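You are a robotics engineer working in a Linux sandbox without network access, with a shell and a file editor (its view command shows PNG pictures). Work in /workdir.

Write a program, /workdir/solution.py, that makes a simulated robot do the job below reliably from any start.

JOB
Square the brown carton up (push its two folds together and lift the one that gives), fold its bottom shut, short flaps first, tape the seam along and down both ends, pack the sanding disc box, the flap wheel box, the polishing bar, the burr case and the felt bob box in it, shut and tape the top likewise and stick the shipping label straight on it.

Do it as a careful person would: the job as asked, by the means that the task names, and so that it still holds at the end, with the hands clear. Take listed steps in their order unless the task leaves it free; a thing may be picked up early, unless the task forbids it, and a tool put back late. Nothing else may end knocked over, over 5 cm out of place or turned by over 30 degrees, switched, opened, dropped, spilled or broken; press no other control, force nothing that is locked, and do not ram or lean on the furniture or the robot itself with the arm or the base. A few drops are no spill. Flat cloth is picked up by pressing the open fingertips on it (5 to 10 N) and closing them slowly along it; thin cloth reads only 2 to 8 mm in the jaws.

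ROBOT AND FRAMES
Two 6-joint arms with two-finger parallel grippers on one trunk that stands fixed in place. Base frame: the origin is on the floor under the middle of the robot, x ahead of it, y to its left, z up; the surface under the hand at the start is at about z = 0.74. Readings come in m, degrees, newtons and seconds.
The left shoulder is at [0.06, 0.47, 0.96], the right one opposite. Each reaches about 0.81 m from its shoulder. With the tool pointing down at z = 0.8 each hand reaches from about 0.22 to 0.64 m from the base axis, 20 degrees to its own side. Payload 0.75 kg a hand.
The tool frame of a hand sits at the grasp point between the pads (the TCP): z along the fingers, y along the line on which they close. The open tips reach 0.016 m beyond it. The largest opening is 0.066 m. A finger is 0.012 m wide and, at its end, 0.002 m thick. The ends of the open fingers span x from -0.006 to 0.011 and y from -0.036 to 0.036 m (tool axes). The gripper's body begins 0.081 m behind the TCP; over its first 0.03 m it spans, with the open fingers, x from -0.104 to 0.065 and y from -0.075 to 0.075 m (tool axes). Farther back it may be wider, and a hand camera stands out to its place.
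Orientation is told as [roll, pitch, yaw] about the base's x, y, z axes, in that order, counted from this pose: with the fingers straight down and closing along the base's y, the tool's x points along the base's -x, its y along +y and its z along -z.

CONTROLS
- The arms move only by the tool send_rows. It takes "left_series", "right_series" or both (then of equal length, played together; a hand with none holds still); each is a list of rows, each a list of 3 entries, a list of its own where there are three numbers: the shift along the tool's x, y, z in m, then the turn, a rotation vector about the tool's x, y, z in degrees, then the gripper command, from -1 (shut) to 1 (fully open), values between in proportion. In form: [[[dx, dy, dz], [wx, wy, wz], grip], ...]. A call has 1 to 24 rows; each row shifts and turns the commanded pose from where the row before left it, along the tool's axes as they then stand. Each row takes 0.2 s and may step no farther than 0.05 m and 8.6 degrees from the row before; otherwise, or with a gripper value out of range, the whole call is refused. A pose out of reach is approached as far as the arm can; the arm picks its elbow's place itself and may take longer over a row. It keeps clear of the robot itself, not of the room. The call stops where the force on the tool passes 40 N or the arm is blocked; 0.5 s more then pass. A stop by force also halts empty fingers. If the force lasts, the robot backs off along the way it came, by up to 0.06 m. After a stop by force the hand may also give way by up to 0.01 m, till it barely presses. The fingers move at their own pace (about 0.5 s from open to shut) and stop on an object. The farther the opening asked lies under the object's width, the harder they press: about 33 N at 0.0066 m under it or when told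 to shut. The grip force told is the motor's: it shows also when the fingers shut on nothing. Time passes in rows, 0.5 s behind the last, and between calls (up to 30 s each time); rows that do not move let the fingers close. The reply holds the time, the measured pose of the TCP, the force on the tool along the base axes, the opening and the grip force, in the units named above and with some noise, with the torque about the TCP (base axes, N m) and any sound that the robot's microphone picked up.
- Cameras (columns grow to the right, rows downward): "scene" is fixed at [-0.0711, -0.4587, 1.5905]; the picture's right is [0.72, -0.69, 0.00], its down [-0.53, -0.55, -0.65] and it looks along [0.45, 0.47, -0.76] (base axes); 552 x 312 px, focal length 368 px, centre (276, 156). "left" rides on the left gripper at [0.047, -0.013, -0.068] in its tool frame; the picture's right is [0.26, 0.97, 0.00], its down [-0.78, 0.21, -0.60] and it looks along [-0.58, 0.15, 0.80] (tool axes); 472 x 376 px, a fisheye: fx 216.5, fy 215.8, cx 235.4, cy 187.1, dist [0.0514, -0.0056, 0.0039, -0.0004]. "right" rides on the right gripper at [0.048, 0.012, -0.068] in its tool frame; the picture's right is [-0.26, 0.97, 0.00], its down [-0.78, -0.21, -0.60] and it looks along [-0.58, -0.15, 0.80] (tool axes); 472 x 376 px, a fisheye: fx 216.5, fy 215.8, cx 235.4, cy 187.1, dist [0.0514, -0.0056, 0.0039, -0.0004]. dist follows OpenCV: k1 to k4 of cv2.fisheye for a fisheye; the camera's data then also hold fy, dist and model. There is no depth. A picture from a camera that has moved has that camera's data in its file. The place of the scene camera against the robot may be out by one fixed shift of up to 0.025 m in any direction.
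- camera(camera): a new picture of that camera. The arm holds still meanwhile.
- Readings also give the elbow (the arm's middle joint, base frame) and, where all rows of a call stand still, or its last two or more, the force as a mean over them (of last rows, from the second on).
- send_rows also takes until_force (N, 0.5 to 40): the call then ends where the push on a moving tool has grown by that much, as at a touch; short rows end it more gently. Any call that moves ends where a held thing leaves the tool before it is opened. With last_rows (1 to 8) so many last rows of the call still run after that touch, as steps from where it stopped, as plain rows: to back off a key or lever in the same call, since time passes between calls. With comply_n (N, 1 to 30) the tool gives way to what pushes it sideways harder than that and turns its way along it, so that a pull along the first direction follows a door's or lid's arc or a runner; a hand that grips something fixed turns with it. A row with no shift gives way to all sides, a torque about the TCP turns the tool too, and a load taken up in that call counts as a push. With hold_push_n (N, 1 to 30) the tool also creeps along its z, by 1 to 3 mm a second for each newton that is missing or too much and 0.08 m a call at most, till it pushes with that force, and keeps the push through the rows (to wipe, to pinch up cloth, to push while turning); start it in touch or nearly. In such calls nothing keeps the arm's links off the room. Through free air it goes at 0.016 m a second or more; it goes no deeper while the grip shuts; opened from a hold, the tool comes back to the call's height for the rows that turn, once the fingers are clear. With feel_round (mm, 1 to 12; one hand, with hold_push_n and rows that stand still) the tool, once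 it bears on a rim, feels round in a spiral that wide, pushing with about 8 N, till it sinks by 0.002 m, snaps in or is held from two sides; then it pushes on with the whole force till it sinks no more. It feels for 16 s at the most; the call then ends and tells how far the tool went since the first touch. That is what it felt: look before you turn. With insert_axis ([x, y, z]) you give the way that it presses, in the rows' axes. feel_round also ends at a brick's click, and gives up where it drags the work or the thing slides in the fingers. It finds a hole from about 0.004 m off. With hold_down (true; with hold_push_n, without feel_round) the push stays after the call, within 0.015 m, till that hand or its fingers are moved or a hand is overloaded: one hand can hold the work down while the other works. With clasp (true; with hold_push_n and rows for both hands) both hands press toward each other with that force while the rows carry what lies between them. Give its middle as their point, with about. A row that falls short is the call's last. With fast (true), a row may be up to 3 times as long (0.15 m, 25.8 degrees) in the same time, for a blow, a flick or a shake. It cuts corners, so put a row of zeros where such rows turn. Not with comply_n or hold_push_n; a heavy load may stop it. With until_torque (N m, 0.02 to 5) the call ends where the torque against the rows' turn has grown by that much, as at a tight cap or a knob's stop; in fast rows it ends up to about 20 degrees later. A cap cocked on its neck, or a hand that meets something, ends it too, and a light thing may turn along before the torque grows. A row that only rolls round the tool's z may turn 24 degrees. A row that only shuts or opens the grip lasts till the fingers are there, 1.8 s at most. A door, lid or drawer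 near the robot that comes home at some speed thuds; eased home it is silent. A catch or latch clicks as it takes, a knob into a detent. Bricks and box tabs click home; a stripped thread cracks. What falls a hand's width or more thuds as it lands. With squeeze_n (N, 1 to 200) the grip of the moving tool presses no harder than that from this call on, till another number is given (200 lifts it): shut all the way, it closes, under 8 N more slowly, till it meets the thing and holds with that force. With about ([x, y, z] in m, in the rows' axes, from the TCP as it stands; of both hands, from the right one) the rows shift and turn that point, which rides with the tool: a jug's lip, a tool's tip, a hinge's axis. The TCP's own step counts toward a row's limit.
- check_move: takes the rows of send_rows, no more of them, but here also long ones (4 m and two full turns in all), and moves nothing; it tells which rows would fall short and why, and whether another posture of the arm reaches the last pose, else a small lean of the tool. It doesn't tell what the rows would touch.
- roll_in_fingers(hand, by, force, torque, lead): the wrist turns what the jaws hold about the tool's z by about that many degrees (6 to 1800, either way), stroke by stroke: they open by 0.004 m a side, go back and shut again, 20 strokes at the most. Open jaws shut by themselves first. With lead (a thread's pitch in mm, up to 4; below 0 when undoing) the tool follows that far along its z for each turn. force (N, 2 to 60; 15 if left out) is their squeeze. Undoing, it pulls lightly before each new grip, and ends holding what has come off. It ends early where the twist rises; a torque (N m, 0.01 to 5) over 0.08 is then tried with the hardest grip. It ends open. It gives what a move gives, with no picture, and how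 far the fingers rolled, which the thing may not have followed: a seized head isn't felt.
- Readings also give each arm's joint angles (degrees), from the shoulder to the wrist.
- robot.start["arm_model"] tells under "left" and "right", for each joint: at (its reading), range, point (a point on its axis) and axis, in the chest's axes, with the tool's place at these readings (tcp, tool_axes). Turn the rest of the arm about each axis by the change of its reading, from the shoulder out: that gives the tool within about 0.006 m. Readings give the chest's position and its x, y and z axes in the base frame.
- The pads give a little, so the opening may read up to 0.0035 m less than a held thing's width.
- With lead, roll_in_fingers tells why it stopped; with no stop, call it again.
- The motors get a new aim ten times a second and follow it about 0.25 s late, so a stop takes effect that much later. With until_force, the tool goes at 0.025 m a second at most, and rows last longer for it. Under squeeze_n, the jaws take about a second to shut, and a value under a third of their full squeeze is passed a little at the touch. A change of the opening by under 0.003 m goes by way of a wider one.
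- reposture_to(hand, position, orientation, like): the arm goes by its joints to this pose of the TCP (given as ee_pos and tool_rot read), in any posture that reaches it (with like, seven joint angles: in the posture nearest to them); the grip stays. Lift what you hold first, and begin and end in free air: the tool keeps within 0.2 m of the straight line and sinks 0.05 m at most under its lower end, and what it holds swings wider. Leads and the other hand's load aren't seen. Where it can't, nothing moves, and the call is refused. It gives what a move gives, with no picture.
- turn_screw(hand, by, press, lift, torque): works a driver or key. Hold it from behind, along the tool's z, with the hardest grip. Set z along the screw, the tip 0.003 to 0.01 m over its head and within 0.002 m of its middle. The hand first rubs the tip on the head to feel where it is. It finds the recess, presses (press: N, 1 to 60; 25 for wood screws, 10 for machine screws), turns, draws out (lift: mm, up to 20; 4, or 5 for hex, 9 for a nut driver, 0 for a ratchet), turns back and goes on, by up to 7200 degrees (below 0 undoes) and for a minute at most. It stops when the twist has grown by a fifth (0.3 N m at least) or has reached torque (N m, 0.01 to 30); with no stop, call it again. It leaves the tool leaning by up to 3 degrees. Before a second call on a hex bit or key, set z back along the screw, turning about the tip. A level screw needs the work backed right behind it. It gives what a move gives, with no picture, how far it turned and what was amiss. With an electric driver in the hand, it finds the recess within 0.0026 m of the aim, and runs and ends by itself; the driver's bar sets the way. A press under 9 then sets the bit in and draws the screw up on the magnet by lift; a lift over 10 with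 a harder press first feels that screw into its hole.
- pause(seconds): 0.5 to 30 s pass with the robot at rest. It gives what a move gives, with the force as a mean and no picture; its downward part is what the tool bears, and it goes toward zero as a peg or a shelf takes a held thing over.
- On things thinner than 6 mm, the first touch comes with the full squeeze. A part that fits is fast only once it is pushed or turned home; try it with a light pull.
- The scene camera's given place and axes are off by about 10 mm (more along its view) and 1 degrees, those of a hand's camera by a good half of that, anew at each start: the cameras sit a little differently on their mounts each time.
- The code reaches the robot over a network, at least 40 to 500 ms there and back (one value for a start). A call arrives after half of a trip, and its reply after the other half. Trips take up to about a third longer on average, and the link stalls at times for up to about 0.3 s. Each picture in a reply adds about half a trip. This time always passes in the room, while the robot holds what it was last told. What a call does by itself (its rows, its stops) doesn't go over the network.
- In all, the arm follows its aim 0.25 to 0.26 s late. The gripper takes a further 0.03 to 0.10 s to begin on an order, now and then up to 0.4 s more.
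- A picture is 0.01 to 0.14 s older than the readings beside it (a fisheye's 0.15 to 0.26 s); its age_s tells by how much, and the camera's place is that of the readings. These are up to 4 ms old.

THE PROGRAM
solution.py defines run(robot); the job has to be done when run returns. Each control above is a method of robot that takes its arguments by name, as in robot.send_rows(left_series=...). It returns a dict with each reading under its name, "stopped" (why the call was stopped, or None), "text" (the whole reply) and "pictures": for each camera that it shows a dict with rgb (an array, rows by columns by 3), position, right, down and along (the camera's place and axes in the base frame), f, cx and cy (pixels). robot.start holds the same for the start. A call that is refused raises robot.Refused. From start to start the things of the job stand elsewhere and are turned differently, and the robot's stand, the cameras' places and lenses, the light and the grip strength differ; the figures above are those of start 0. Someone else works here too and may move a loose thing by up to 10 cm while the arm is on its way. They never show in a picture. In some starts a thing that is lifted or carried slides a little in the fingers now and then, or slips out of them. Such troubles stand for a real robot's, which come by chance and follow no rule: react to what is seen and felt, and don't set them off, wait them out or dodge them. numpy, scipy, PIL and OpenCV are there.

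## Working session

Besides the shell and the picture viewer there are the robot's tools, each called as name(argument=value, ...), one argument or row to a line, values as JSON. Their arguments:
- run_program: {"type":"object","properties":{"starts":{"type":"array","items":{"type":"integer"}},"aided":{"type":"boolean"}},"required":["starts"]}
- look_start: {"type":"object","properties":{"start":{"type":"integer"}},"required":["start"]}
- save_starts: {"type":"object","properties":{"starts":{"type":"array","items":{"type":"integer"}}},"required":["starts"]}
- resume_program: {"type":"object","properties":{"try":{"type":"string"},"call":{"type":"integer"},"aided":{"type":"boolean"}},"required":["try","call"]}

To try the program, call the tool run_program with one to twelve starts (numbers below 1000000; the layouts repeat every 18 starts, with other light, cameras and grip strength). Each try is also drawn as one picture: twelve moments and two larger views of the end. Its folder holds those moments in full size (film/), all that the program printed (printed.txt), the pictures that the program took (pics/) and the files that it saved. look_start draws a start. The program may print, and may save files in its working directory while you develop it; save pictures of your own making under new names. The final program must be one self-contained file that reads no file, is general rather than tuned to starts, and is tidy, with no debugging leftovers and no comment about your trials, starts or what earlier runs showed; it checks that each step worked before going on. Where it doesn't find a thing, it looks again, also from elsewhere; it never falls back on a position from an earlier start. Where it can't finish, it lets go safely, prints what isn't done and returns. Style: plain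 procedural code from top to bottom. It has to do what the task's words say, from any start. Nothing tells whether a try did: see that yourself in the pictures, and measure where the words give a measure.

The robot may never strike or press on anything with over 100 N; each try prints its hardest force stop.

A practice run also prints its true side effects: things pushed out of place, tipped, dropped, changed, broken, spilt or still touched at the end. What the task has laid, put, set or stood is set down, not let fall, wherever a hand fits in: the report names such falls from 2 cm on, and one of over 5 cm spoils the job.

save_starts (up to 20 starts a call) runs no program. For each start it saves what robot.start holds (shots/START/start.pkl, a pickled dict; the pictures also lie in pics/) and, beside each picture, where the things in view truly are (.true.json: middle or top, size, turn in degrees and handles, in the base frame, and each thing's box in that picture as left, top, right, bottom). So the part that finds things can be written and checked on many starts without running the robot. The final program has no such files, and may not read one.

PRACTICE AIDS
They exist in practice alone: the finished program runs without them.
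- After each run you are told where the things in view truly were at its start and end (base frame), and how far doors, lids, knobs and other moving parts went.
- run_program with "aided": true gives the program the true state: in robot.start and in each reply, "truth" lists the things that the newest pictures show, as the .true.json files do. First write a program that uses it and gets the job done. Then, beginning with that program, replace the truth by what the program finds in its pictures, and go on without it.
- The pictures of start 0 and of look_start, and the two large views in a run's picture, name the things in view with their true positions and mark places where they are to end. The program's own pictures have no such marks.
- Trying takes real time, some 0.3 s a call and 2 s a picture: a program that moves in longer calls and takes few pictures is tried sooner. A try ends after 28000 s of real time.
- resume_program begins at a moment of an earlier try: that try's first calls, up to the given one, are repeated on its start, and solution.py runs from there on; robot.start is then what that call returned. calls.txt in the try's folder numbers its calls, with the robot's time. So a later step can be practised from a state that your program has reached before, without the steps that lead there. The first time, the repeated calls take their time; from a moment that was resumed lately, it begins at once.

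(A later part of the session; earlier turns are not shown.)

```bash
cd /workdir && cat src/a_motion.py
```

```text
"""Makes up a flat carton, packs five things in it, tapes it shut and labels it.

Lengths are in metres and angles in degrees. A pose is a 4 x 4 matrix. The carton's own frame lies at its
middle: x along the seam, y across it, z out through the top.
"""
import math
from types import SimpleNamespace

import cv2
import numpy as np
from scipy import ndimage
from scipy.interpolate import interp1d
from scipy.optimize import differential_evolution
from scipy.spatial.transform import Rotation

S = SimpleNamespace()           # all that is known of the robot and the room during one run


class Trouble(Exception):
    """A step did not go as it should."""


# ---------------------------------------------------------------- geometry

EX, EY, UP = np.eye(3)
ZERO = np.zeros(3)
TABLE = 0.74


def vec(*values):
    return np.array(values, float)


def norm(v):
    return np.sqrt(np.sum(np.square(v), axis=-1))


def unit(v):
    return v / (norm(v)[..., None] + 1e-12)


def sin(angle):
    return np.sin(np.radians(angle))


def cos(angle):
    return np.cos(np.radians(angle))


def atan(y, x):
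    return np.degrees(np.arctan2(y, x))


def wrap(angle, period=360):
    return (angle + period / 2) % period - period / 2


def grid(xs, ys, zs):
    return np.array([(x, y, z) for x in xs for y in ys for z in zs], float)


def shifted(*offset):
    T = np.eye(4)
    T[:3, 3] = offset[0] if len(offset) == 1 else offset
    return T


def turned(axis, angle=1.0):
    T = np.eye(4)
    T[:3, :3] = cv2.Rodrigues(np.radians(axis * float(angle)))[0]
    return T


def spin(axis, angles):
    """Rotation matrices about the x, y or z axis (0, 1, 2) for an array of angles."""
    R = np.zeros(np.shape(angles) + (3, 3))
    i, j = (axis + 1) % 3, (axis + 2) % 3
    c, s = cos(angles), sin(angles)
    R[..., axis, axis], R[..., i, i], R[..., j, j], R[..., j, i], R[..., i, j] = 1, c, c, s, -s
    return R


def placed(x, y, yaw, z=TABLE):
    return shifted(x, y, z) @ turned(UP, yaw)


def pointing(azimuth, elevation, roll=0):
    """Tool axes for fingers that point along the azimuth and down by the elevation, unrolled with the camera below."""
    return turned(UP, azimuth) @ turned(EY, 90 + elevation) @ turned(UP, roll)


def inverse(T):
    return np.linalg.inv(T)


def apply(T, points):
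    return points @ T[:3, :3].T + T[:3, 3]


def rotation_of(T):
    return np.degrees(cv2.Rodrigues(T[:3, :3])[0].ravel())


def yaw_of(T):
    return atan(T[1, 0], T[0, 0])


def between(A, B, shares):
    """Poses at these shares of the straight way from A to B."""
    turn = rotation_of(A.T @ B)
    return [shifted((B[:3, 3] - A[:3, 3]) * t) @ A @ turned(turn, t) if t < 1 else B for t in shares]


def strides(poses, step, turn):
    """The number of steps that each leg of a run of poses needs."""
    A, B = np.asarray(poses[:-1]), np.asarray(poses[1:])
    angle = np.degrees(np.arccos(np.clip(((A * B)[:, :3, :3].sum((1, 2)) - 1) / 2, -1, 1)))
    return np.maximum(norm((B - A)[:, :3, 3]) / step, angle / turn)


def best_figures(cost, guess, lowest, highest, rounds):
    """Searches between the bounds for the figures with the least cost."""
    lowest, highest = vec(*lowest), vec(*highest)
    guess = np.clip(guess, lowest, highest)
    free = highest > lowest

    def full(shares):
        x = guess.copy()
        x[free] = lowest[free] + shares * (highest - lowest)[free]
        return x

    result = differential_evolution(lambda shares: cost(full(shares)), [(0, 1)] * free.sum(), maxiter=rounds, tol=0.002,
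                                    popsize=max(3, 24 // free.sum()), x0=(guess - lowest)[free] / (highest - lowest)[free],
                                    mutation=(0.4, 0.9), polish=False, seed=S.random)
    return full(result.x), result.fun


# ---------------------------------------------------------------- the arms

HANDS = ('left', 'right')
OTHER = {'left': 'right', 'right': 'left'}
SIDE = {'left': -1, 'right': 1}
SHOULDER = {'left': vec(0.06, 0.47, 0.96), 'right': vec(0.06, -0.47, 0.96)}
JOINT_SIGN = {'left': vec(-1, 1, 1, -1, 1, -1), 'right': np.ones(6)}
UPPER_ARM, FOREARM, HAND_LENGTH, ELBOW_KINK = 0.3059, 0.3, 0.1997, 11.23
LOWEST = vec(-120, -60, 22, -168, -100, -168)
HIGHEST = vec(120, 66, 165, 168, 108, 168)
EASE = vec(10, 5, 12, 10, 10, 10)               # a joint this far from its limit is at ease
STRAIGHT = 9                                    # a wrist that is bent less than this cannot follow a line
STIFFNESS = vec(160, 140, 180, 45, 100, 15)     # N m per radian that a joint lies off its aim
OPEN = 0.066
TIP = 0.016


def links(Q, base):
    """Elbow, wrist and tool axes for joint angles Q."""
    waist = spin(2, Q[..., 0])
    fore = waist @ spin(1, Q[..., 1] + Q[..., 2])
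    elbow = base + UPPER_ARM * (waist @ spin(1, Q[..., 1] + ELBOW_KINK))[..., 2]
    return elbow, elbow + FOREARM * fore[..., 2], fore @ spin(2, Q[..., 3]) @ spin(1, Q[..., 4]) @ spin(2, Q[..., 5])


def tool_pose(Q, base):
    _, wrist, R = links(Q, base)
    T = np.zeros(Q.shape[:-1] + (4, 4))
    T[..., :3, :3], T[..., :3, 3], T[..., 3, 3] = R, wrist + HAND_LENGTH * R[..., 2], 1
    return T


def joints_for(hand, T, wrist_side=1):
    """Joint angles for tool poses, with the wrist bent to that side. Out of reach, the elbow falls below its range."""
    T = np.asarray(T)
    wrist = T[..., :3, 3] - HAND_LENGTH * T[..., :3, 2] - S.base[hand]
    reach = norm(wrist)
    bend = np.degrees(np.arccos(np.clip((reach ** 2 - UPPER_ARM ** 2 - FOREARM ** 2) / (2 * UPPER_ARM * FOREARM), -1, 1)))
    waist = atan(wrist[..., 1], wrist[..., 0])
    lift = atan(norm(wrist[..., :2]), wrist[..., 2]) - atan(FOREARM * sin(bend), UPPER_ARM + FOREARM * cos(bend))
    M = np.swapaxes(spin(2, waist) @ spin(1, lift + bend), -1, -2) @ T[..., :3, :3]
    short = 1000 * np.maximum(0, reach - UPPER_ARM - FOREARM)
    N = M * wrist_side
    return np.stack([waist, lift - ELBOW_KINK, bend + ELBOW_KINK - short, atan(N[..., 1, 2], N[..., 0, 2]),
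                     wrist_side * atan(norm(M[..., :2, 2]), M[..., 2, 2]), atan(N[..., 2, 1], -N[..., 2, 0])], -1)


def joint_margins(Q):
    """How far a run of postures keeps from the limits, from a straight wrist and from jumps; 1 is ample."""
    return np.r_[np.minimum(Q - LOWEST, HIGHEST - Q).min(0) / EASE, (np.abs(Q[:, 4]).min() - STRAIGHT) / 10,
                 max(-1, (80 - np.abs(np.diff(Q, axis=0)).max(initial=0)) / 25)]


def tightness(margins):
    """Next to nothing for margins of 1 and more, UNFIT and more for any below 0."""
    return np.where(margins > 0, np.exp(-2 * np.abs(margins)), UNFIT * (1 - margins)).sum(-1)


def postures(hand, poses):
    """The easier of the two runs of postures that give these tool poses."""
    Q = joints_for(hand, poses)
    flipped = np.column_stack([Q[:, :3], wrap(Q[:, 3:] * [1, -1, 1] + [180, 0, 180])])
    return min(Q, flipped, key=lambda run: tightness(joint_margins(run)) + np.abs(run[0] - S.q[hand]).max() / 1000)


def jacobian(q, point):
    """Row i: how a point given in the tool's frame moves per radian of joint i."""
    elbow, wrist, R = links(q, ZERO)
    across = vec(-sin(q[0]), cos(q[0]), 0)
    axes = [UP, across, across, unit(wrist - elbow), R @ vec(sin(q[5]), cos(q[5]), 0), R[:, 2]]
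    return np.cross(axes, wrist + R @ (point + HAND_LENGTH * UP) - [ZERO, ZERO, elbow, wrist, wrist, wrist])


def bearing(hand, point):
    return atan(point[1] - SHOULDER[hand][1], point[0] - SHOULDER[hand][0])


def readings(hand):
    return np.delete(S.last[hand + '_joint angles'], 2) * JOINT_SIGN[hand]


def measured_joints(hand):
    return readings(hand) + S.errors[hand][:6]


def measured(hand):
    return tool_pose(measured_joints(hand), S.base[hand])


def meant(hand):
    return tool_pose(S.q[hand], S.base[hand])


def trailing(hand, q):
    """How far the joints stay behind their aims, from friction and the arm's weight."""
    _, wrist, R = links(q, ZERO)
    reach = (wrist + 0.1 * R[:, 2]) @ vec(cos(q[0]), sin(q[0]), 0)
    friction = vec(0.16, 0.37 + 1.7 * reach, 0.43, 0.15, 0.2, 0.1)
    return S.way[hand] * friction + vec(0, -0.25 - 2.4 * reach, -0.35, 0, 0, 0) + S.bias[hand]


def aim_for(hand, q, push):
    """The joint aims that hold the arm at q while it bears its load and pushes with that force."""
    load = S.load[hand]
    torque = jacobian(q, load.tip) @ push + jacobian(q, load.centre) @ UP * load.weight
    return q - S.errors[hand][:6] + trailing(hand, q) + np.degrees(torque / STIFFNESS)


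def take_readings_as_aims():
    for hand in HANDS:
        S.aim[hand], S.q[hand] = readings(hand), measured_joints(hand)
        S.way[hand], S.push[hand] = np.zeros(6), ZERO


def reposture(hand, q):
    """In free air: goes to a posture close by. This also sets the commanded pose, from which the rows count."""
    aim = aim_for(hand, q, ZERO)
    T = tool_pose(aim, SHOULDER[hand])
    angles = Rotation.from_matrix((T @ turned(EY, 180))[:3, :3]).as_euler('xyz', degrees=True)
    try:
        S.last = S.robot.reposture_to(hand=hand, position=T[:3, 3].tolist(), orientation=angles.tolist(),
                                      like=np.insert(aim * JOINT_SIGN[hand], 2, 0).tolist())
    except S.robot.Refused:
        return False
    S.aim[hand], S.q[hand] = aim, q
    if S.last['stopped'] or np.abs(readings(hand) - aim).max() > 15:
        take_readings_as_aims()
        return False
    return True


def play(rows, **options):
    """Runs the hands' equally long lists of (joint angles, push, opening)."""
    aims = {hand: [np.r_[S.aim[hand], S.opening[hand]]] for hand in rows}
    for moment in zip(*rows.values()):
        legs = {}
        for hand, (q, push, opening) in zip(rows, moment):
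            S.way[hand] = np.clip(S.way[hand] + (q - S.q[hand]) / 0.15, -1, 1)
            S.q[hand], S.push[hand], S.opening[hand] = q, push, opening
            legs[hand] = np.array([aims[hand][-1][:6], aim_for(hand, q, push)])
        count = int(max(strides(tool_pose(leg, ZERO), 0.047, 8.2)[0] for leg in legs.values())) + 2
        for hand in rows:
            aims[hand] += [np.r_[aim, S.opening[hand]] for aim in np.linspace(*legs[hand], count)[1:]]
    for first in range(0, len(next(iter(aims.values()))) - 1, 24):
        series = {}
        for hand in rows:
            part = np.array(aims[hand][first:first + 25])
            poses = tool_pose(part[:, :6], ZERO)
            series[hand + '_series'] = [[D[:3, 3].tolist(), rotation_of(D).tolist(), float(2 * opening / OPEN - 1)]
                                        for D, opening in zip(inverse(poses[:-1]) @ poses[1:], part[1:, 6])]
            S.aim[hand], S.opening[hand] = part[-1, :6], part[-1, 6]
        S.last = S.robot.send_rows(**series, **options)
        S.heard += str(S.last.get('heard') or '')
        if S.last['stopped'] or 'out of reach' in S.last['text']:
            take_readings_as_aims()
            raise Trouble('an arm was stopped on its way')


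def stay(hands, rows=1, **options):
    play({hand: [(S.q[hand], S.push[hand], S.opening[hand])] * rows for hand in hands}, **options)


def set_jaws(hand, opening, **options):
    S.opening[hand] = opening
    stay([hand], 3, **options)
    return S.last[hand + '_grip_width']


def wait(seconds):
    S.last = S.robot.pause(seconds=seconds)


def learn_lag(hands, gain=0.4):
    """In free air: takes what the joints still lack into their later aims."""
    for hand in hands:
        S.bias[hand] = S.bias[hand] + gain * np.clip(S.q[hand] - measured_joints(hand), -1, 1)


# ---------------------------------------------------------------- scripts
# A script is a list of beats. In a beat, hands go straight to an act each: a pose, an opening and a push.

def act(pose, opening=0.0, push=ZERO):
    return SimpleNamespace(pose=pose, opening=opening, push=push)


def touch(point, axes, opening=0.0, push=ZERO, x=0.0025, y=0.0):
    """The act that has the spot (x, y) of the fingers' ends at the point."""
    return act(shifted(point) @ axes @ shifted(-x, -y, -TIP), opening, push)


def beat(step=0.03, rows=1, **acts):
    """The hands go no farther than step in a row of 0.2 s, and take at least so many rows."""
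    return SimpleNamespace(step=step, rows=rows, acts=acts)


def both(act_of, *figures, step=0.03, rows=1):
    return beat(step, rows, **{hand: act_of(SIDE[hand], *figures) for hand in HANDS})


def set_at(T, script):
    return [beat(b.step, b.rows, **{hand: act(T @ a.pose, a.opening, T[:3, :3] @ a.push) for hand, a in b.acts.items()})
            for b in script]


def trace(script, rough=True):
    """For each hand of the first beat: its poses, pushes and openings, row by row or in rough steps."""
    now = script[0].acts
    rows = {hand: [(a.pose, a.push, a.opening)] for hand, a in now.items()}
    for b in script[1:]:
        then = {**now, **b.acts}
        step, turn, count = (0.06, 25, 1) if rough else (b.step, 7.5, b.rows)
        count = max(count, *(math.ceil(strides([now[hand].pose, a.pose], step, turn)[0] - 0.01) for hand, a in b.acts.items()))
        shares = np.arange(1, count + 1) / count
        for hand, a in now.items():
            rows[hand] += [(T, a.push + (then[hand].push - a.push) * t, then[hand].opening)
                           for T, t in zip(between(a.pose, then[hand].pose, shares), shares)]
        now = then
    return {hand: [np.array(column) for column in zip(*rows[hand])] for hand in rows}


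def perform(script, **options):
    """Plays a script on from where the hands are."""
    start = beat(**{hand: act(meant(hand), S.opening[hand], S.push[hand]) for b in script for hand in b.acts})
    rows = {}
    for hand, (poses, pushes, openings) in trace([start] + script, rough=False).items():
        Q = joints_for(hand, poses, np.sign(S.q[hand][4]))
        if np.abs(np.diff(Q, axis=0)).max() > 60 or (Q[1:] < LOWEST - 6).any() or (Q[1:] > HIGHEST + 4).any():
            raise Trouble('the %s arm cannot go straight to where it is needed' % hand)
        rows[hand] = list(zip(Q, pushes, openings))[1:]
    play(rows, **options)


def go_to_start(script):
    """Brings the hands round all obstacles to the first beat, in postures that suit the whole script."""
    for hand, a in script[0].acts.items():
        S.opening[hand] = a.opening
    travel({hand: postures(hand, poses)[0] for hand, (poses, _, _) in trace(script).items()})


def go_open(poses):
    go_to_start([beat(**{hand: act(T, OPEN) for hand, T in poses.items()})])


def rest(*hands):
    go_open({hand: REST[hand] for hand in hands})


def carry_out(script, later=()):
    """Plays a script that later beats may follow. Its second beat is still in free air, and serves to correct the aims."""
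    go_to_start([*script, *later])
    perform(script[1:2])
    learn_lag(script[1].acts, 0.7)
    if script[2:]:
        perform(script[2:])


# ---------------------------------------------------------------- keeping clear

FINGERS = np.vstack([grid(xs, [-y, y], [z]) for xs, y, z in (([-4, 8], 2, 16), ([-12, 12], 10, -4), ([-20, 0, 17], 17, -22),
                                                             ([-26, 0, 22], 23, -38), ([-32, 0, 27], 29, -55))]) / 1000
HAND_BODY = np.vstack([grid([-35, 15], [-75, -38, 0, 38, 75], [-77, -105]), grid([-104, -70], [-21, 21], [-83, -128]),
                       grid([60], [-28, 28], [-68, -90])]) / 1000
WRIST = grid([0], [0], [-0.135, -0.165])
ARM_RADIUS = 0.04
ROBOT_PARTS = [(shifted(0, 0, 0.6), vec(0.19, 0.7, 0.238)),
               (shifted(0.05, 0.47, 0.9), vec(0.09, 0.08, 0.1)), (shifted(0.05, -0.47, 0.9), vec(0.09, 0.08, 0.1))]
SWEEP = vec(1, 1, 0.8, 0.4, 0.4, 0.25)          # roughly how far a degree of each joint moves the hand
UNFIT = 10                                      # the strain from which on a plan cannot be carried out
REST = {hand: shifted(0.32, -0.45 * SIDE[hand], 1.0) @ pointing(0, 90) for hand in HANDS}


def load_of(points=np.zeros((0, 3)), weight=0.0, centre=ZERO, tip=TIP * UP):
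    """What a hand carries, in the tool's frame. Pushes act at the tip."""
    return SimpleNamespace(points=points, weight=weight, centre=centre, tip=tip)


def body(hand, Q, opening, load):
    """Points on the fingers, the hand and its load, and balls along the arm, with their radii."""
    elbow, wrist, R = links(Q, S.base[hand])
    tool = np.vstack([FINGERS, HAND_BODY, load.points, WRIST]) + HAND_LENGTH * UP
    kink = S.base[hand] + 0.3 * (spin(2, Q[:, 0]) @ spin(1, Q[:, 1]))[..., 2]
    arm = wrist[:, None] + (elbow - wrist)[:, None] * np.arange(7)[:, None] / 6
    centres = np.concatenate([wrist[:, None] + tool @ R.transpose(0, 2, 1), arm, kink[:, None]], axis=1)
    centres[:, :len(FINGERS)] += np.sign(FINGERS[:, 1:2]) * (R[:, :, 1].T * opening / 2).T[:, None]
    return centres, np.repeat([0, ARM_RADIUS], [len(tool) - 2, 10])


def gaps(centres, radii, blocks):
    """For each set of balls and each block (pose, half sizes): the gap between them, or a lower bound if it is wide."""
    points, out = centres.reshape(-1, 3).T.copy(), np.full((len(centres), len(blocks)), 0.04)
    low, high = points.min(1) - 0.08, points.max(1) + 0.08
    for k, (T, half) in enumerate(blocks):
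        if (np.abs(np.clip(T[:3, 3], low, high) - T[:3, 3]) <= np.abs(T[:3, :3]) @ half).all():
            d = np.abs(T[:3, :3].T @ (points - T[:3, 3:])) - half[:, None]
            distance = np.sqrt(np.square(np.maximum(d, 0)).sum(0)) + np.minimum(d.max(0), 0)
            out[:, k] = (distance.reshape(len(centres), -1) - radii).min(1)
    return out


def gap_between(left, right):
    (a, ra), (b, rb) = left, right
    squares = (a * a).sum(2)[:, :, None] + (b * b).sum(2)[:, None] - 2 * a @ b.transpose(0, 2, 1)
    return (np.sqrt(np.abs(squares)) - ra[:, None] - rb).min((1, 2)) - 0.01


def blocks_but(*names):
    return ROBOT_PARTS + [block for name, blocks in S.blocks.items() if name not in names for block in blocks]


def strain(traces, blocks, T=np.eye(4), loads=None):
    """How near a traced script, set at T, comes to the joints' limits, the blocks, the table and the other arm."""
    margins, bodies = [], []
    for hand, (poses, _, openings) in traces.items():
        Q = postures(hand, T @ poses)
        bodies.append(body(hand, Q, openings, (loads or {}).get(hand, load_of())))
        lowest = bodies[-1][0][:, len(FINGERS):len(FINGERS) + len(HAND_BODY), 2].min()
        margins += [*joint_margins(Q), (lowest - TABLE - 0.003) / 0.006, *((gaps(*bodies[-1], blocks).min(0) - 0.002) / 0.012)]
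    if len(bodies) == 2:
        margins.append(gap_between(*bodies).min() / 0.012)
    return tightness(np.array(margins))


def way_round(start, goal):
    """Postures of both arms to pass on the way from start to goal, so that they touch nothing."""
    blocks = blocks_but() + [(np.eye(4), vec(2, 2, TABLE))]

    def lack(way):
        Q = np.concatenate([np.linspace(a, b, 4 + int(np.abs((b - a) * SWEEP).max() / 2.5)) for a, b in zip(way, way[1:])])
        bodies = [body(hand, Q[:, i], S.opening[hand], S.load[hand]) for i, hand in enumerate(HANDS)]
        room = np.column_stack([gaps(*bodies[0], blocks), gaps(*bodies[1], blocks), gap_between(*bodies) - 0.015])
        gone = np.r_[0, np.abs(np.diff(Q, axis=0) * SWEEP).max((1, 2)).cumsum()][:, None] * 0.001
        return (np.minimum(0.025, np.minimum(room[0] + gone, room[-1] + gone[-1] - gone) - 0.005) - room).max()

    moving = (start != goal).any(1)[:, None]
    best = lack([start, goal]), [start, goal]
    for k in range(500):
        if best[0] <= 0:
            break
        if k > 100 and k % 2 and len(best[1]) > 2:
            middle = [q + S.random.normal(size=q.shape) * 4 / SWEEP * moving for q in best[1][1:-1]]
        else:
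            shares = [S.random.uniform(*span, (2, 1)) for span in ([(0, 1)] if k % 3 else [(0, 0.4), (0.6, 1)])]
            middle = [start + (goal - start) * t + moving * min(1.6, 0.3 + k / 60)
                      * (S.random.normal(size=start.shape) * [12, 10, 14, 10, 12, 10] - [0, 20, 0, 0, 0, 0]) for t in shares]
        way = [start] + [np.where(moving, np.clip(q, LOWEST + 8, HIGHEST - 3), q) for q in middle] + [goal]
        best = min(best, (lack(way), way), key=lambda tried: tried[0])
    if best[0] > 0.02:
        raise Trouble('there is no free way for the arms')
    return best[1]


def travel(goals):
    """Takes arms through free air to a posture each, easing off at the start and the end."""
    goals = {hand: q for hand, q in goals.items() if np.abs(q - S.q[hand]).max() > 0.3}
    if not goals:
        return stay(HANDS, 2)
    start = np.array([S.q[hand] for hand in HANDS])
    way, times = np.array(way_round(start, np.array([goals.get(hand, S.q[hand]) for hand in HANDS]))), [0]
    for a, b in zip(way, way[1:]):
        poses = tool_pose(np.linspace(a, b, 11), ZERO)
        rows = max(np.abs(b - a).max() / 12, *(10 * strides(poses[:, i], 0.044, 7.6).max() for i in (0, 1)))
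        times.append(times[-1] + 0.01 + rows * (1 + max(S.load[hand].weight for hand in goals) / 8))
    pace = np.r_[0, np.convolve(np.ones(math.ceil(times[-1])), [1, 2, 2, 1, 0]).cumsum()]
    path = interp1d(np.divide(times, times[-1]), way, axis=0)(pace / pace[-1])
    sides = np.where(path[..., 4] < 0, -1, 1)
    path[1:-2, :, 4] = (sides * np.maximum(np.abs(path[..., 4]), 7))[1:-2]
    for part in np.split(path, np.flatnonzero(np.diff(sides, axis=0).any(1)) + 1):
        for i, hand in enumerate(HANDS):
            if part[0, i, 4] * S.q[hand][4] < 0 and not reposture(hand, part[0, i]):
                raise Trouble('the %s wrist does not bend the other way' % hand)
        play({hand: [(q, ZERO, S.opening[hand]) for q in part[:, i]] for i, hand in enumerate(HANDS) if hand in goals})
    learn_lag(goals)


def wall_at(y):
    return shifted(0, y + 1, 0), vec(2, 1, 3)


def begin(robot):
    S.robot, S.last, S.heard, S.random = robot, robot.start, '', np.random.default_rng(0)
    S.base = dict(SHOULDER)
    S.q, S.aim, S.way, S.push, S.mount, S.lens, S.gain, S.fingers, S.pose = ({} for _ in range(9))
    S.errors = {hand: np.zeros(15) for hand in HANDS}
    S.bias = {hand: np.zeros(6) for hand in HANDS}
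    S.opening = {hand: OPEN for hand in HANDS}
    S.load = {hand: load_of() for hand in HANDS}
    S.blocks = {'unseen': [(shifted(0, 0, TABLE), vec(2, 2, 0.09)), (shifted(1, 0, TABLE), vec(0.4, 2, 0.28))],
                'wall': [wall_at(0.58)]}
    take_readings_as_aims()
```

```bash
cd /workdir && cat src/b_vision.py
```

```text
# ---------------------------------------------------------------- seeing

DARK, BENCH, GREY, WHITE, CARD, ORANGE, YELLOW, RED, GREEN, BLUE, HIDDEN = range(11)
CORNERS = grid([-1, 1], [-1, 1], [-1, 1])
EDGES = np.array([(a, b) for a in CORNERS for b in CORNERS if (b >= a).all() and (b - a).sum() == 2])


def tints(rgb):
    """How much warmer and how much greener than grey the pixels are."""
    r, g, b = np.moveaxis(np.log(rgb + 6), -1, 0)
    return r - b, g - (r + b) / 2


def camera_pose(picture):
    u, _, vt = np.linalg.svd(np.column_stack([picture['right'], picture['down'], picture['along']]))
    T = shifted(picture['position'])
    T[:3, :3] = u @ vt
    return T


def bent(angle, lens):
    return angle * np.polyval(np.r_[lens['dist'][::-1], 1], angle ** 2)


def set_up_camera(hand):
    """The camera's mount, and a white balance that gives the blue bench a standard colour."""
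    start = S.robot.start
    picture, model = start['pictures'][hand], start['arm_model'][hand]
    tool = shifted(np.add(model['tcp'], start['chest position']))
    tool[:3, :3] = np.transpose(model['tool_axes'])
    mount = inverse(tool) @ camera_pose(picture)
    S.mount[hand] = shifted(mount[:3, 3]) @ turned(rotation_of(mount))
    S.lens[hand] = {key: picture[key] for key in ('f', 'fy', 'cx', 'cy', 'dist')}


def balance(rgb):
    warm, green = tints(rgb)
    bench = (warm < -0.12) & (warm > -0.55) & (np.abs(green) < 0.07) & (rgb[..., 2] > 60)
    if not bench.any():
        return np.ones(3)
    bench &= np.abs(warm - np.percentile(warm[bench], 30)) < 0.06
    return vec(100, 118, 140) / np.median(rgb[bench], axis=0)


def eye(hand, q, errors):
    """The true pose of a hand's camera at these joint readings."""
    tool = tool_pose(q + errors[:6], SHOULDER[hand] + errors[6:9])
    return tool @ shifted(errors[9:12]) @ S.mount[hand] @ turned(errors[12:15])


def take_view(hand):
    picture = S.robot.camera(camera=hand)['pictures'][hand]
    rgb = cv2.GaussianBlur(picture['rgb'].astype(np.float32), (0, 0), 0.8)
    if hand not in S.gain:
        S.gain[hand] = balance(rgb).astype(np.float32)
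    rgb *= S.gain[hand]
    (warm, green), bright = tints(rgb), rgb.max(-1)
    kind = np.select([bright < 28, green < -0.22, (green > 0.33) & (warm > 0.8), green > 0.3, warm < -0.68, warm > 0.85,
                      warm > 0.28, bright < 75, warm < -0.19, rgb.min(-1) > 150],
                     [DARK, RED, YELLOW, GREEN, BLUE, ORANGE, CARD, DARK, BENCH, WHITE], GREY).astype(np.uint8)
    for printed in (BLUE, WHITE):
        kind[cv2.morphologyEx((kind == printed).astype(np.uint8), cv2.MORPH_CLOSE, np.ones((9, 9))) > 0] = printed
    kind[S.fingers.get(hand, False)] = HIDDEN
    q = joints_for(hand, shifted(S.base[hand] - SHOULDER[hand]) @ camera_pose(picture) @ inverse(S.mount[hand]),
                   np.sign(S.q[hand][4]))
    return SimpleNamespace(hand=hand, rgb=rgb, kind=kind, q=q, pose=eye(hand, q, S.errors[hand]))


def project(view, points):
    lens = S.lens[view.hand]
    p = (points - view.pose[:3, 3]) @ view.pose[:3, :3]
    aside = norm(p[..., :2]) + 1e-12
    scale = bent(np.minimum(np.arctan2(aside, p[..., 2]), 1.8), lens) / aside
    return p[..., :2] * scale[..., None] * [lens['f'], lens['fy']] + [lens['cx'], lens['cy']]


def rays(view, pixels):
    lens = S.lens[view.hand]
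    p = (pixels - vec(lens['cx'], lens['cy'])) / [lens['f'], lens['fy']]
    angles = np.linspace(0, 1.8, 300)
    angle = np.interp(norm(p), bent(angles, lens), angles)[..., None]
    return np.concatenate([unit(p) * np.sin(angle), np.cos(angle)], -1) @ view.pose[:3, :3].T


def on_level(view, pixels, z):
    """Where the rays of these pixels come down to height z."""
    d = rays(view, pixels)
    return view.pose[:3, 3] + d * ((z - view.pose[2, 3]) / np.minimum(d[..., 2:], -1e-3))


def sample(image, pixels, order=0):
    return ndimage.map_coordinates(image, [pixels[..., 1], pixels[..., 0]], order=order, cval=HIDDEN)


def depths(blocks, origin, directions):
    """How far each ray runs before it meets one of the blocks."""
    out = np.full(len(directions), np.inf)
    for T, half in blocks:
        slope = 1 / (T[:3, :3].T @ directions.T + 1e-12)
        middle, span = ((T[:3, 3] - origin) @ T[:3, :3])[:, None] * slope, half[:, None] * np.abs(slope)
        enter, leave = (middle - span).max(0), (middle + span).min(0)
        out = np.where((enter < leave) & (enter > 0), np.minimum(out, enter), out)
    return out


def points_on(blocks, which, local):
    T = np.array([T for T, _ in blocks])[which]
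    return np.einsum('nij,nj->ni', T[:, :3, :3], local) + T[:, :3, 3]


def silhouette(blocks, view, pitch):
    """Points on the outline of the blocks as the view sees it: their block, place on it, pixel and outward normal."""
    which, local, ahead = [], [], []
    for k, (_, half) in enumerate(blocks):
        for a, b in EDGES * half:
            count = round(norm(b - a) / pitch)
            which += [k] * count
            local.append(a + (b - a) * (np.arange(count)[:, None] + 0.5) / max(count, 1))
            ahead.append(local[-1] + unit(b - a) * 0.001)
    which, local, origin = np.array(which), np.vstack(local), view.pose[:3, 3]
    points, ahead = points_on(blocks, which, local), points_on(blocks, which, np.vstack(ahead))
    aside = unit(np.cross(ahead - points, points - origin))
    free = [np.isinf(depths(blocks, origin, points + aside * d - origin)) for d in (1e-5, 0.005, -1e-5, -0.005)]
    side = 1.0 * (free[0] & free[1]) - (free[2] & free[3])
    keep = side != 0
    pixels = project(view, points[keep])
    normals = unit(project(view, ahead[keep]) - pixels)[:, ::-1] * [1, -1]
    outward = project(view, (points + aside * side[:, None] * 0.001)[keep]) - pixels
    return which[keep], local[keep], pixels, normals * np.sign((normals * outward).sum(1))[:, None]


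def match_edges(thing, blocks, view, reach):
    """Pairs points of the outline with the nearest place where the thing's colours give way to the background."""
    which, local, pixels, normals = silhouette(blocks, view, thing.pitch)
    offsets = np.arange(-reach - 3, reach + 3.01, 0.25)
    across = pixels[:, None] + normals[:, None] * offsets[:, None]
    kind = sample(view.kind, across)
    inside, outside = np.isin(kind, thing.colours), np.isin(kind, thing.ground)
    rgb = np.stack([sample(view.rgb[..., c], across, 1) for c in range(3)], -1)
    rgb -= thing.shading * rgb.mean(-1, keepdims=True)
    strength = norm(rgb[:, 15:-9] - rgb[:, 9:-15]) * inside[:, 2:-22] * outside[:, 24:]
    offsets = offsets[12:-12]
    peak = offsets[(strength / (1 + (offsets / (reach + 3)) ** 2)).argmax(1)]
    weights = strength ** 4 * (np.abs(offsets - peak[:, None]) <= 1.5)
    found = strength.max(1) > 5
    offset = (weights @ offsets)[found] / weights.sum(1)[found]
    return SimpleNamespace(view=view, which=which[found], local=local[found], normals=normals[found],
                           pixels=pixels[found] + normals[found] * offset[:, None])


def edge_errors(blocks, matches):
    return np.concatenate([((project(m.view, points_on(blocks, m.which, m.local)) - m.pixels) * m.normals).sum(1) for m in matches])


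def improve(errors, x, guess, spread, tolerance):
    """A few steps of robust least squares from x, which is believed to lie within spread of guess."""
    free = np.flatnonzero(spread)
    now = errors(x)
    J = np.column_stack([(errors(x + 0.001 * spread[i] * np.eye(len(x))[i]) - now) / 0.001 for i in free])
    step = np.zeros(len(free))
    for _ in range(6):
        weights = 0.3 / (1 + ((now + J @ step) / tolerance) ** 2) / max(1, tolerance) ** 2
        step = -np.linalg.solve(J.T * weights @ J + np.eye(len(free)), J.T @ (weights * now) + (x - guess)[free] / spread[free])
    x = x.copy()
    x[free] += step * spread[free]
    return x


def fit_edges(thing, shape, x, guess, spread, views, reaches=(10, 6, 3, 2)):
    """The figures x for which the outline of the blocks shape(x) lies best on the edges in the views."""
    for reach in reaches:
        matches = [match_edges(thing, shape(x), view, reach) for view in views]
        x = improve(lambda y: edge_errors(shape(y), matches), x, guess, spread, reach / 3)
    return x


def evidence(thing, view, centre, radius, count=1200):
    """Rays of a view that pass near centre, each with +1 where it shows the thing and -1 where the background."""
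    towards = centre - view.pose[:3, 3]
    step = max(1, int(400 * min(1.0, radius / norm(towards)) / math.sqrt(count)))
    kind = view.kind[::step, ::step]
    votes = 1.0 * np.isin(kind, thing.colours) - np.isin(kind, thing.ground)
    directions = rays(view, np.argwhere(votes)[:, ::-1] * step)
    near = (norm(np.cross(directions, towards)) < radius) & (directions @ towards > 0)
    return view.pose[:3, 3], directions[near], votes[votes != 0][near]


def support(blocks, proofs):
    return sum(votes[np.isfinite(depths(blocks, origin, directions))].sum() for origin, directions, votes in proofs)


def agreement(thing, blocks, views):
    """The share of the outline that the views bear out, of what they show of it, and that length in metres."""
    good = bad = 0
    for view in views:
        _, _, pixels, normals = silhouette(blocks, view, thing.pitch)
        inner, outer = sample(view.kind, pixels - 3 * normals), sample(view.kind, pixels + 3.5 * normals)
        good += (np.isin(inner, thing.colours) & np.isin(outer, thing.ground)).sum()
        bad += (np.isin(inner, thing.ground) | np.isin(outer, thing.colours)).sum()
    return good / max(1, good + bad), good * thing.pitch


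# ---------------------------------------------------------------- the things

def block(centre, size, yaw=0):
    """A block from its centre and size in millimetres."""
    return shifted(vec(*centre) / 1000) @ turned(UP, yaw), vec(*size) / 2000


def moved(T, blocks):
    return [(T @ pose, half) for pose, half in blocks]


def corners_of(blocks):
    return np.vstack([apply(T, CORNERS * half) for T, half in blocks])


def thing(name, colours, ground, shape=(), level=0.0, hull=(), turns=180, pitch=0.005, shading=0.85):
    """Shape is what shows in its colours, hull what the hands must keep clear of, level its origin's height."""
    return SimpleNamespace(name=name, colours=colours, ground=ground, shape=shape, level=TABLE + level, hull=hull or shape,
                           turns=turns, pitch=pitch, shading=shading)


def item(name, colours, size, slot, ground=(BENCH, CARD), shading=0.85):
    it = thing(name, colours, ground, [block(ZERO, size)], size[2] / 2000, shading=shading)
    it.size, it.slot = vec(*size) / 1000, vec(*slot) / 1000
    return it


ITEMS = [item('sanding disc box', [RED], (56, 56, 38), (75, 36)),
         item('flap wheel box', [YELLOW], (90, 46, 36), (-55, -40)),
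         item('polishing bar', [GREEN], (100, 36, 26), (50, -42)),
         item('burr case', [BLUE], (80, 45, 22), (-1, 37)),
         item('felt bob box', [WHITE, GREY], (54, 44, 34), (-76, 38), shading=0.6)]
LABEL = thing('label', [WHITE], [DARK, BENCH, GREY], [block(ZERO, (90, 60, 0.2))], 0.075,
              [block((38, 0, -38), (118, 120, 75))], shading=0)
GUN = thing('tape gun', [RED, ORANGE], [BENCH, GREY, WHITE],
            [block(ZERO, (104, 20.7, 48), a) for a in np.arange(0, 180, 22.5)] + [block((-124.5, -27, -2), (127, 19.4, 31))], 0.03,
            [block(ZERO, (106, 60, 60), a) for a in (30, 90, 150)]
            + [block((60, -35, 0), (116, 76, 60)), block((-120, -27, -7), (142, 20, 46))], turns=360)
CARTON = thing('carton', [CARD], [BENCH, GREY, WHITE], pitch=0.008)
HALF_LENGTH, HALF_WIDTH, BOARD = 0.11, 0.075, 0.0035
LONG_HINGE, SHORT_HINGE, LONG_FLAP, SHORT_FLAP = 0.0485, 0.044, 0.0753, 0.0772
LID = LONG_HINGE + BOARD

# The carton's figures: x, y, yaw, how far it is out of square, the angles of its upper and lower flaps,
# and its roll: 90 when it lies with the upper flaps toward the robot.
SHEAR, UPPER, SHORT, LONG, LOWER, ROLL = 3, slice(4, 8), slice(4, 6), slice(6, 8), slice(8, 12), 12


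def wall_frames(shear):
    """For the walls at +x, -x, +y and -y: a frame on the middle of the inner face, with y pointing out of the carton."""
    end = shifted(HALF_LENGTH, 0, 0) @ turned(UP, -90 - shear)
    side = shifted(HALF_WIDTH * sin(shear), HALF_WIDTH * cos(shear), 0)
    return [end, turned(UP, 180) @ end, side, turned(UP, 180) @ side]


def level_frame(box):
    """An upright frame at the carton's middle."""
    standing = LID if box[LOWER].mean() > 45 else LONG_HINGE + LONG_FLAP
    return placed(*box[:3], TABLE + (BOARD + HALF_WIDTH * cos(box[SHEAR]) if box[ROLL] else standing))


def carton_blocks(box):
    """Walls and flaps. The flaps' angles count inward from straight, in the order of the walls."""
    pose, blocks = level_frame(box) @ turned(EX, box[ROLL]), []
    for k, wall in enumerate(wall_frames(box[SHEAR])):
        half, hinge, length = (HALF_WIDTH, SHORT_HINGE, SHORT_FLAP) if k < 2 else (HALF_LENGTH, LONG_HINGE, LONG_FLAP)
        blocks.append((pose @ wall @ shifted(0, BOARD / 2, 0), vec(half, BOARD / 2, hinge)))
        for end, angle in ((1, box[UPPER][k]), (-1, box[LOWER][k])):
            flap = pose @ wall @ shifted(0, 0, end * hinge) @ turned(EX, end * angle) @ shifted(0, BOARD / 2, end * length / 2)
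            blocks.append((flap, vec(half - 0.003, BOARD / 2, length / 2)))
    return blocks


def carton_hull(box):
    T = level_frame(box)
    points = apply(inverse(T), corners_of(carton_blocks(box)))
    return T @ shifted((points.max(0) + points.min(0)) / 2), (points.max(0) - points.min(0)) / 2


def changed(box, part, values):
    box = box.copy()
    box[part] = values
    return box


FLAT = vec(0, 0, 0, 88, *np.zeros(8), 90)
FLAT_BLOCKS = carton_blocks(FLAT)


def flat_carton(x):
    return moved(placed(x[0], x[1], x[2], 0), FLAT_BLOCKS)


def flat_slab(x):
    return [(placed(x[0], x[1], x[2], TABLE + 0.007), vec(0.185, 0.123, 0.004))]
```

```bash
cd /workdir && cat src/c_survey.py
```

```text
# ---------------------------------------------------------------- calibration

ERROR_SPREAD = np.r_[1.5, 0.5, 0.5, 3, 3, 3, [0.005] * 3, [0.007] * 3, [0.5] * 3]    # joints, stand, camera mount


def spot_flat_carton(views):
    proofs = [evidence(CARTON, view, vec(0.42, 0.03, TABLE), 0.4) for view in views]
    x, cost = best_figures(lambda y: -support(flat_slab(y), proofs), vec(0.4, 0.03, -90),
                           vec(0.22, -0.2, -150), vec(0.62, 0.25, -30), 30)
    if cost > -100:
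        raise Trouble('the flat carton is not in sight')
    return x


def varied_postures(hand, target, count):
    """Postures, as unlike each other as can be, in which the hand's camera sees the target."""
    Q = S.random.uniform(LOWEST + 8, HIGHEST - 5, (150000, 6))
    Q[:, 0] = (50 + Q[:, 0] * 0.3) * SIDE[hand]
    T = tool_pose(Q, S.base[hand])
    lens = T[:, :3, 3] + T[:, :3, :3] @ S.mount[hand][:3, 3]
    d = np.einsum('nij,ni->nj', T[:, :3, :3], target - lens)
    ahead, aside = atan(-d[:, 0], d[:, 2]), atan(d[:, 1], norm(d[:, ::2])) + 5 * SIDE[hand]
    Q = Q[(np.abs(norm(d) - 0.32) < 0.1) & (ahead > 0) & (ahead < 45) & (np.abs(aside) < np.where(ahead > 30, 10, 25))
          & (lens[:, 2] > TABLE + 0.55 * norm(d)) & (np.abs(Q[:, 4]) > 15)]
    Q = Q[gaps(*body(hand, Q, OPEN, load_of()), blocks_but()).min(1) > 0.035]
    chosen = [S.q[hand]]
    for _ in range(count):
        chosen.append(Q[np.min([norm((Q - q) * [2, 2, 1, 1, 1, 0.6]) for q in chosen], axis=0).argmax()])
    for k in range(1, count):
        chosen[k:] = sorted(chosen[k:], key=lambda q: np.abs(q - chosen[k - 1]).max())
    return chosen[1:]


def outline_in(view, flat):
    """The flat carton's outline in a view whose own pose is only roughly known."""
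    def shape(x):
        return moved(shifted(x[0], x[1], TABLE + x[3]) @ turned(vec(x[4], x[5], 0)) @ placed(0, 0, x[2], -TABLE), FLAT_BLOCKS)

    proofs = [evidence(CARTON, view, vec(flat[0], flat[1], TABLE), 0.3)]
    x, _ = best_figures(lambda y: -support(flat_slab(y), proofs), flat, flat - [0.06, 0.06, 14], flat + [0.06, 0.06, 14], 12)
    x = np.r_[x, ZERO]
    blocks = shape(fit_edges(CARTON, shape, x, x, vec(0.03, 0.03, 6, 0.02, 4, 4), [view], (16, 10, 6, 3, 2, 2)))
    return match_edges(CARTON, blocks, view, 2) if agreement(CARTON, blocks, [view])[0] > 0.8 else None


def fit_arm_errors(views, flat):
    """Finds the arms' errors for which all views put the flat carton in one place."""
    matches = [match for match in (outline_in(view, flat) for view in views) if match]

    def errors(x):
        for view in views:
            view.pose = eye(view.hand, view.q, x[4:19] if view.hand == 'left' else x[19:])
        return edge_errors(flat_carton(x), matches) + x[3]

    x = guess = np.r_[flat, np.zeros(31)]
    for tolerance in (8, 2, 0.6, 0.6):
        x = improve(errors, x, guess, np.r_[0.05, 0.05, 10, 0.3, ERROR_SPREAD, ERROR_SPREAD], tolerance)
    if (np.abs(errors(x)) < 1.5).mean() < 0.88 or len(matches) < 0.7 * len(views):
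        raise Trouble('the views of the flat carton do not agree')
    for hand, found in zip(HANDS, (x[4:19], x[19:])):
        S.q[hand] = S.q[hand] + (found - S.errors[hand])[:6]
        S.errors[hand], S.base[hand] = found, SHOULDER[hand] + found[6:9]
    return x[:3]


def calibrate():
    """Looks at the flat carton in many postures, to learn how the joints misread and how the cameras sit."""
    views = []
    for y in (0.2, 0.45):
        go_open({hand: shifted(0.34, -y * SIDE[hand], 1.0) @ pointing(0, 90) for hand in HANDS})
        views += [take_view(hand) for hand in HANDS]
    flat = spot_flat_carton(views[:2])
    for hand in HANDS:
        rest(OTHER[hand])
        for q in varied_postures(hand, vec(flat[0], flat[1], TABLE), 11):
            travel({hand: q})
            views.append(take_view(hand))
    believe(changed(FLAT, slice(3), fit_arm_errors(views, flat)))
    return views


# ---------------------------------------------------------------- finding things

def viewpoint(target, azimuth, elevation, distance):
    """The tool pose in which the hand's camera sees the target from there, just clear of the fingers."""
    return shifted(target) @ pointing(azimuth, elevation) @ shifted(0, 0, -distance) @ turned(EY, 14) @ shifted(-0.047, 0, 0.068)


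def look(target, hands, elevation, distance, turn=0):
    """Views of the target from about the side of each hand's shoulder, turned round it by that much."""
    goals = {hand: meant(hand) for hand in HANDS if hand not in hands}
    for hand in hands:
        tried = []
        for a, e, d in grid([-30, -15, 0, 15, 30], [-15, 0, 15], [0, 0.06]):
            goals[hand] = viewpoint(target, bearing(hand, target) + turn + a, elevation + e, distance + d)
            traces = trace([beat(**{name: act(T, OPEN) for name, T in goals.items()})])
            tried.append((strain(traces, blocks_but(), loads=S.load) + 0.02 * norm([a / 20, e / 15, d / 0.06]), goals[hand]))
        goals[hand] = min(tried, key=lambda t: t[0])[1]
    go_open({hand: goals[hand] for hand in hands})
    return [take_view(hand) for hand in hands]


def patches(it, view):
    """Places on the bench where the view shows the thing's colours at about its size."""
    mask = cv2.morphologyEx(np.isin(view.kind, it.colours).astype(np.uint8), cv2.MORPH_CLOSE, np.ones((3, 3)))
    _, _, stats, pixels = cv2.connectedComponentsWithStats(cv2.morphologyEx(mask, cv2.MORPH_OPEN, np.ones((5, 5))))
    places = on_level(view, pixels[1:], it.level)
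    areas = stats[1:, 4] * (norm(places - view.pose[:3, 3]) / S.lens[view.hand]['f']) ** 2
    return places[(areas > 0.0008) & (areas < 0.02) & (np.abs(places[:, 0] - 0.5) < 0.33) & (np.abs(places[:, 1] - 0.03) < 0.66)]


def refine(it, x, views):
    """The thing's pose near x, y and yaw, and a score that is 0 where the views do not bear it out."""
    def shape(y):
        return moved(placed(*y, it.level), it.shape)

    x = fit_edges(it, shape, x, x, vec(0.006, 0.006, 5), views, (7, 4, 3, 2))
    share, length = agreement(it, shape(x), views)
    return placed(*x, it.level), length * share ** 6 if share > 0.75 and length > 0.08 else 0


def locate(it, views):
    """The pose in which the thing's shape fits the views, or None."""
    taken = blocks_but(it.name, 'carton', 'unseen', 'wall')
    seen = [(place, view) for view in views for place in patches(it, view) if gaps(place[None], 0, taken).min() > 0.005]
    fits = [(None, 0)]
    while seen and len(fits) < 6:
        group = max(([(p, view) for p, view in seen if norm(p - place) < 0.04] for place, _ in seen), key=len)
        place = np.median([p for p, _ in group], axis=0)
        seen = [(p, view) for p, view in seen if norm(p - place) >= 0.04]
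        near = sorted((view for _, view in group), key=lambda view: norm(view.pose[:3, 3] - place))[:5]
        proofs = [evidence(it, view, place, norm(corners_of(it.shape)).max() + 0.03) for view in near]
        x, span = np.r_[place[:2], 0], vec(0.035, 0.035, it.turns / 2)
        x, _ = best_figures(lambda y: -support(moved(placed(*y, it.level), it.shape), proofs), x, x - span, x + span, 20)
        fits.append(refine(it, x, near))
    return max(fits, key=lambda fit: fit[1])[0]


def note_place(it, pose):
    S.pose[it.name], S.blocks[it.name] = pose, moved(pose, it.hull)


def search_for(it):
    """Looks all over the bench."""
    for x, y, _ in grid([0.36, 0.56], [-0.42, 0.45, 0.2, -0.2], [0]):
        hand = 'left' if y > 0 else 'right'
        rest(OTHER[hand])
        pose = locate(it, look(vec(x, y, TABLE), [hand], 65, 0.32))
        if pose is not None:
            return note_place(it, pose)
    raise Trouble('the %s is not to be found' % it.name)


def review(views):
    """Notes loose things that the views show to have been moved, and tells whether there are any."""
    changes = 0
    for it in ITEMS + [GUN]:
        pose = locate(it, views) if it.name in S.blocks and it.name not in S.packed else None
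        if pose is not None and 0.015 < norm((pose - S.pose[it.name])[:3, 3]) < 0.13:
            note_place(it, pose)
            changes += 1
    return changes > 0


def find(it, hand):
    """Takes a close look at a thing where it was last seen, and searches for it if it is gone."""
    for turn in (0, 25, -25, 0, 25):
        place = S.pose[it.name][:3, 3]
        target = apply(S.pose[it.name], -0.04 * EX) if it is GUN else place
        pose = locate(it, look(target, [hand], 70, 0.3 if it is GUN else 0.22, turn))
        if pose is not None:
            note_place(it, pose)
            if norm(pose[:3, 3] - place) < 0.03:
                return pose
        elif turn > 0:
            search_for(it)
    raise Trouble('the %s is not to be made out' % it.name)


def map_bench(views):
    """Finds the bench's near edge, the wall at its left end and the foot of the leaflet that stands at the back."""
    def votes(xs, ys):
        kinds = np.array([sample(view.kind, project(view, grid(xs, ys, [TABLE]))) for view in views]).reshape(-1, len(xs), len(ys))
        return (kinds == BENCH).sum(0), np.isin(kinds, [GREY, WHITE]).sum(0)

    ys = np.arange(0.57, 0.8, 0.005)
    bench, pale = votes(np.arange(0.33, 0.7, 0.02), ys)
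    S.blocks['wall'] = [wall_at(ys[np.argmax((bench - 2 * pale).sum(0).cumsum())] - 0.003)]
    xs, ys = np.arange(0.12, 0.95, 0.005), np.arange(-0.35, 0.45, 0.02)
    bench, pale = votes(xs, ys)
    S.edge = xs[np.argmax((bench > pale + 1).mean(1) > 0.15)]
    covered = ndimage.binary_opening((pale > 8 * bench) & (xs > S.edge + 0.2)[:, None], np.ones((20, 10)))
    feet = vec(*[(xs[column.argmax()], y) for column, y in zip(covered.T, ys) if column.any()])
    if len(feet):
        slope = np.median(feet[6:, 0] - feet[:-6, 0]) / 0.12
        foot = placed(*np.median(feet, axis=0), -atan(slope, 1))
        S.blocks['leaflet'] = [(foot @ turned(EY, 26) @ shifted(0.05, 0, 0.15), vec(0.06, 0.23 + abs(np.ptp(feet[:, 1]) / 2 - 0.2), 0.16))]


def mask_fingers(hand, views):
    """What is dark in most of a camera's views is its own open fingers."""
    views = [view for view in views if view.hand == hand]
    S.fingers[hand] = ndimage.binary_dilation(np.mean([view.kind == DARK for view in views], axis=0) > 0.7, iterations=4)
    for view in views:
        view.kind[S.fingers[hand]] = HIDDEN


def survey():
    """Calibrates both arms and finds everything on the bench."""
    for hand in HANDS:
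        set_up_camera(hand)
        reposture(hand, S.q[hand])
    views = insist(calibrate)
    for hand in HANDS:
        mask_fingers(hand, views)
    map_bench(views)
    for it in [GUN, LABEL] + ITEMS:
        pose = locate(it, views)
        if pose is None:
            search_for(it)
        else:
            note_place(it, pose)
    del S.blocks['unseen']


def believe(*boxes):
    """The carton stands in one of these ways, most likely in the first."""
    S.boxes, S.box, S.blocks['carton'] = boxes, boxes[0], [carton_hull(box) for box in boxes]


def work(script, outcome, later=()):
    """Carries out a script that should leave the carton like outcome."""
    try:
        carry_out(script, later)
    finally:
        believe(outcome, S.box)


def fit_carton(guess, views, proofs):
    """The carton's figures near the guess that suit the views best, and how well they do."""
    def lack(box):
        return 0.05 * np.abs(box - guess)[SHEAR:].sum() - support(carton_blocks(box), proofs)

    x, taped = guess, guess[LOWER].mean() > 45
    span = vec(0.11, 0.11, 30, 45 if guess[ROLL] and not taped else 12, *np.zeros(9))
    for share in (1, 0.2):
        x, _ = best_figures(lack, x, x - share * span, np.minimum(x + share * span, changed(x + 99, SHEAR, 88.5)), 12)
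        for k in () if guess[ROLL] else (6, 7, 4, 5):
            x = min((changed(x, k, angle) for angle in [guess[k], *range(-60, 91, 6)]), key=lack)
    flaps = 0.1 if x[SHEAR] > 80 else 1
    spread = vec(0.01, 0.01, 4, 4 * flaps, *[6 * flaps] * 4, *[0 if taped else 2 * flaps] * 4, 0)
    x = fit_edges(CARTON, carton_blocks, x, x, spread, views, (8, 5, 3, 2))
    return x, -lack(x)


def see_carton():
    """Finds out how the carton stands now."""
    for turn, elevation in ((0, 42), (25, 55), (-25, 55)):
        centre = level_frame(S.box)[:3, 3]
        views = look(centre, HANDS, elevation, 0.34, turn)
        review(views)
        proofs = [evidence(CARTON, view, centre, 0.3, 4000) for view in views]
        box, _ = max((fit_carton(guess, views, proofs) for guess in S.boxes), key=lambda fit: fit[1])
        share, length = agreement(CARTON, carton_blocks(box), views)
        if share > 0.85 and length > 0.4:
            return believe(box)
        if share > 0.5:
            believe(box, *S.boxes)
    raise Trouble('the carton is not to be made out')


# ---------------------------------------------------------------- trying again

def back_off():
    """Takes the hands off whatever they touch."""
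    for hand in HANDS:
        for rise in (0.07, 0.03):
            T = shifted(0, 0, rise) @ meant(hand) @ shifted(0, 0, -0.03)
            try:
                perform([beat(0.006, **{hand: act(between(meant(hand), T, [0.2])[0], S.opening[hand])}),
                         beat(0.015, **{hand: act(T, S.opening[hand])})])
                break
            except Trouble:
                continue
        reposture(hand, S.q[hand])


def insist(action, *arguments, tries=3):
    for left in reversed(range(tries)):
        try:
            return action(*arguments)
        except Trouble:
            back_off()
            if not left:
                raise


def work_until(done, action, *arguments, tries=3):
    """Works on the carton and looks at it, until it is as it should be."""
    for _ in range(tries):
        try:
            action(*arguments)
        except Trouble:
            back_off()
        see_carton()
        if done():
            return
    raise Trouble('the carton does not take the shape that it should')
```

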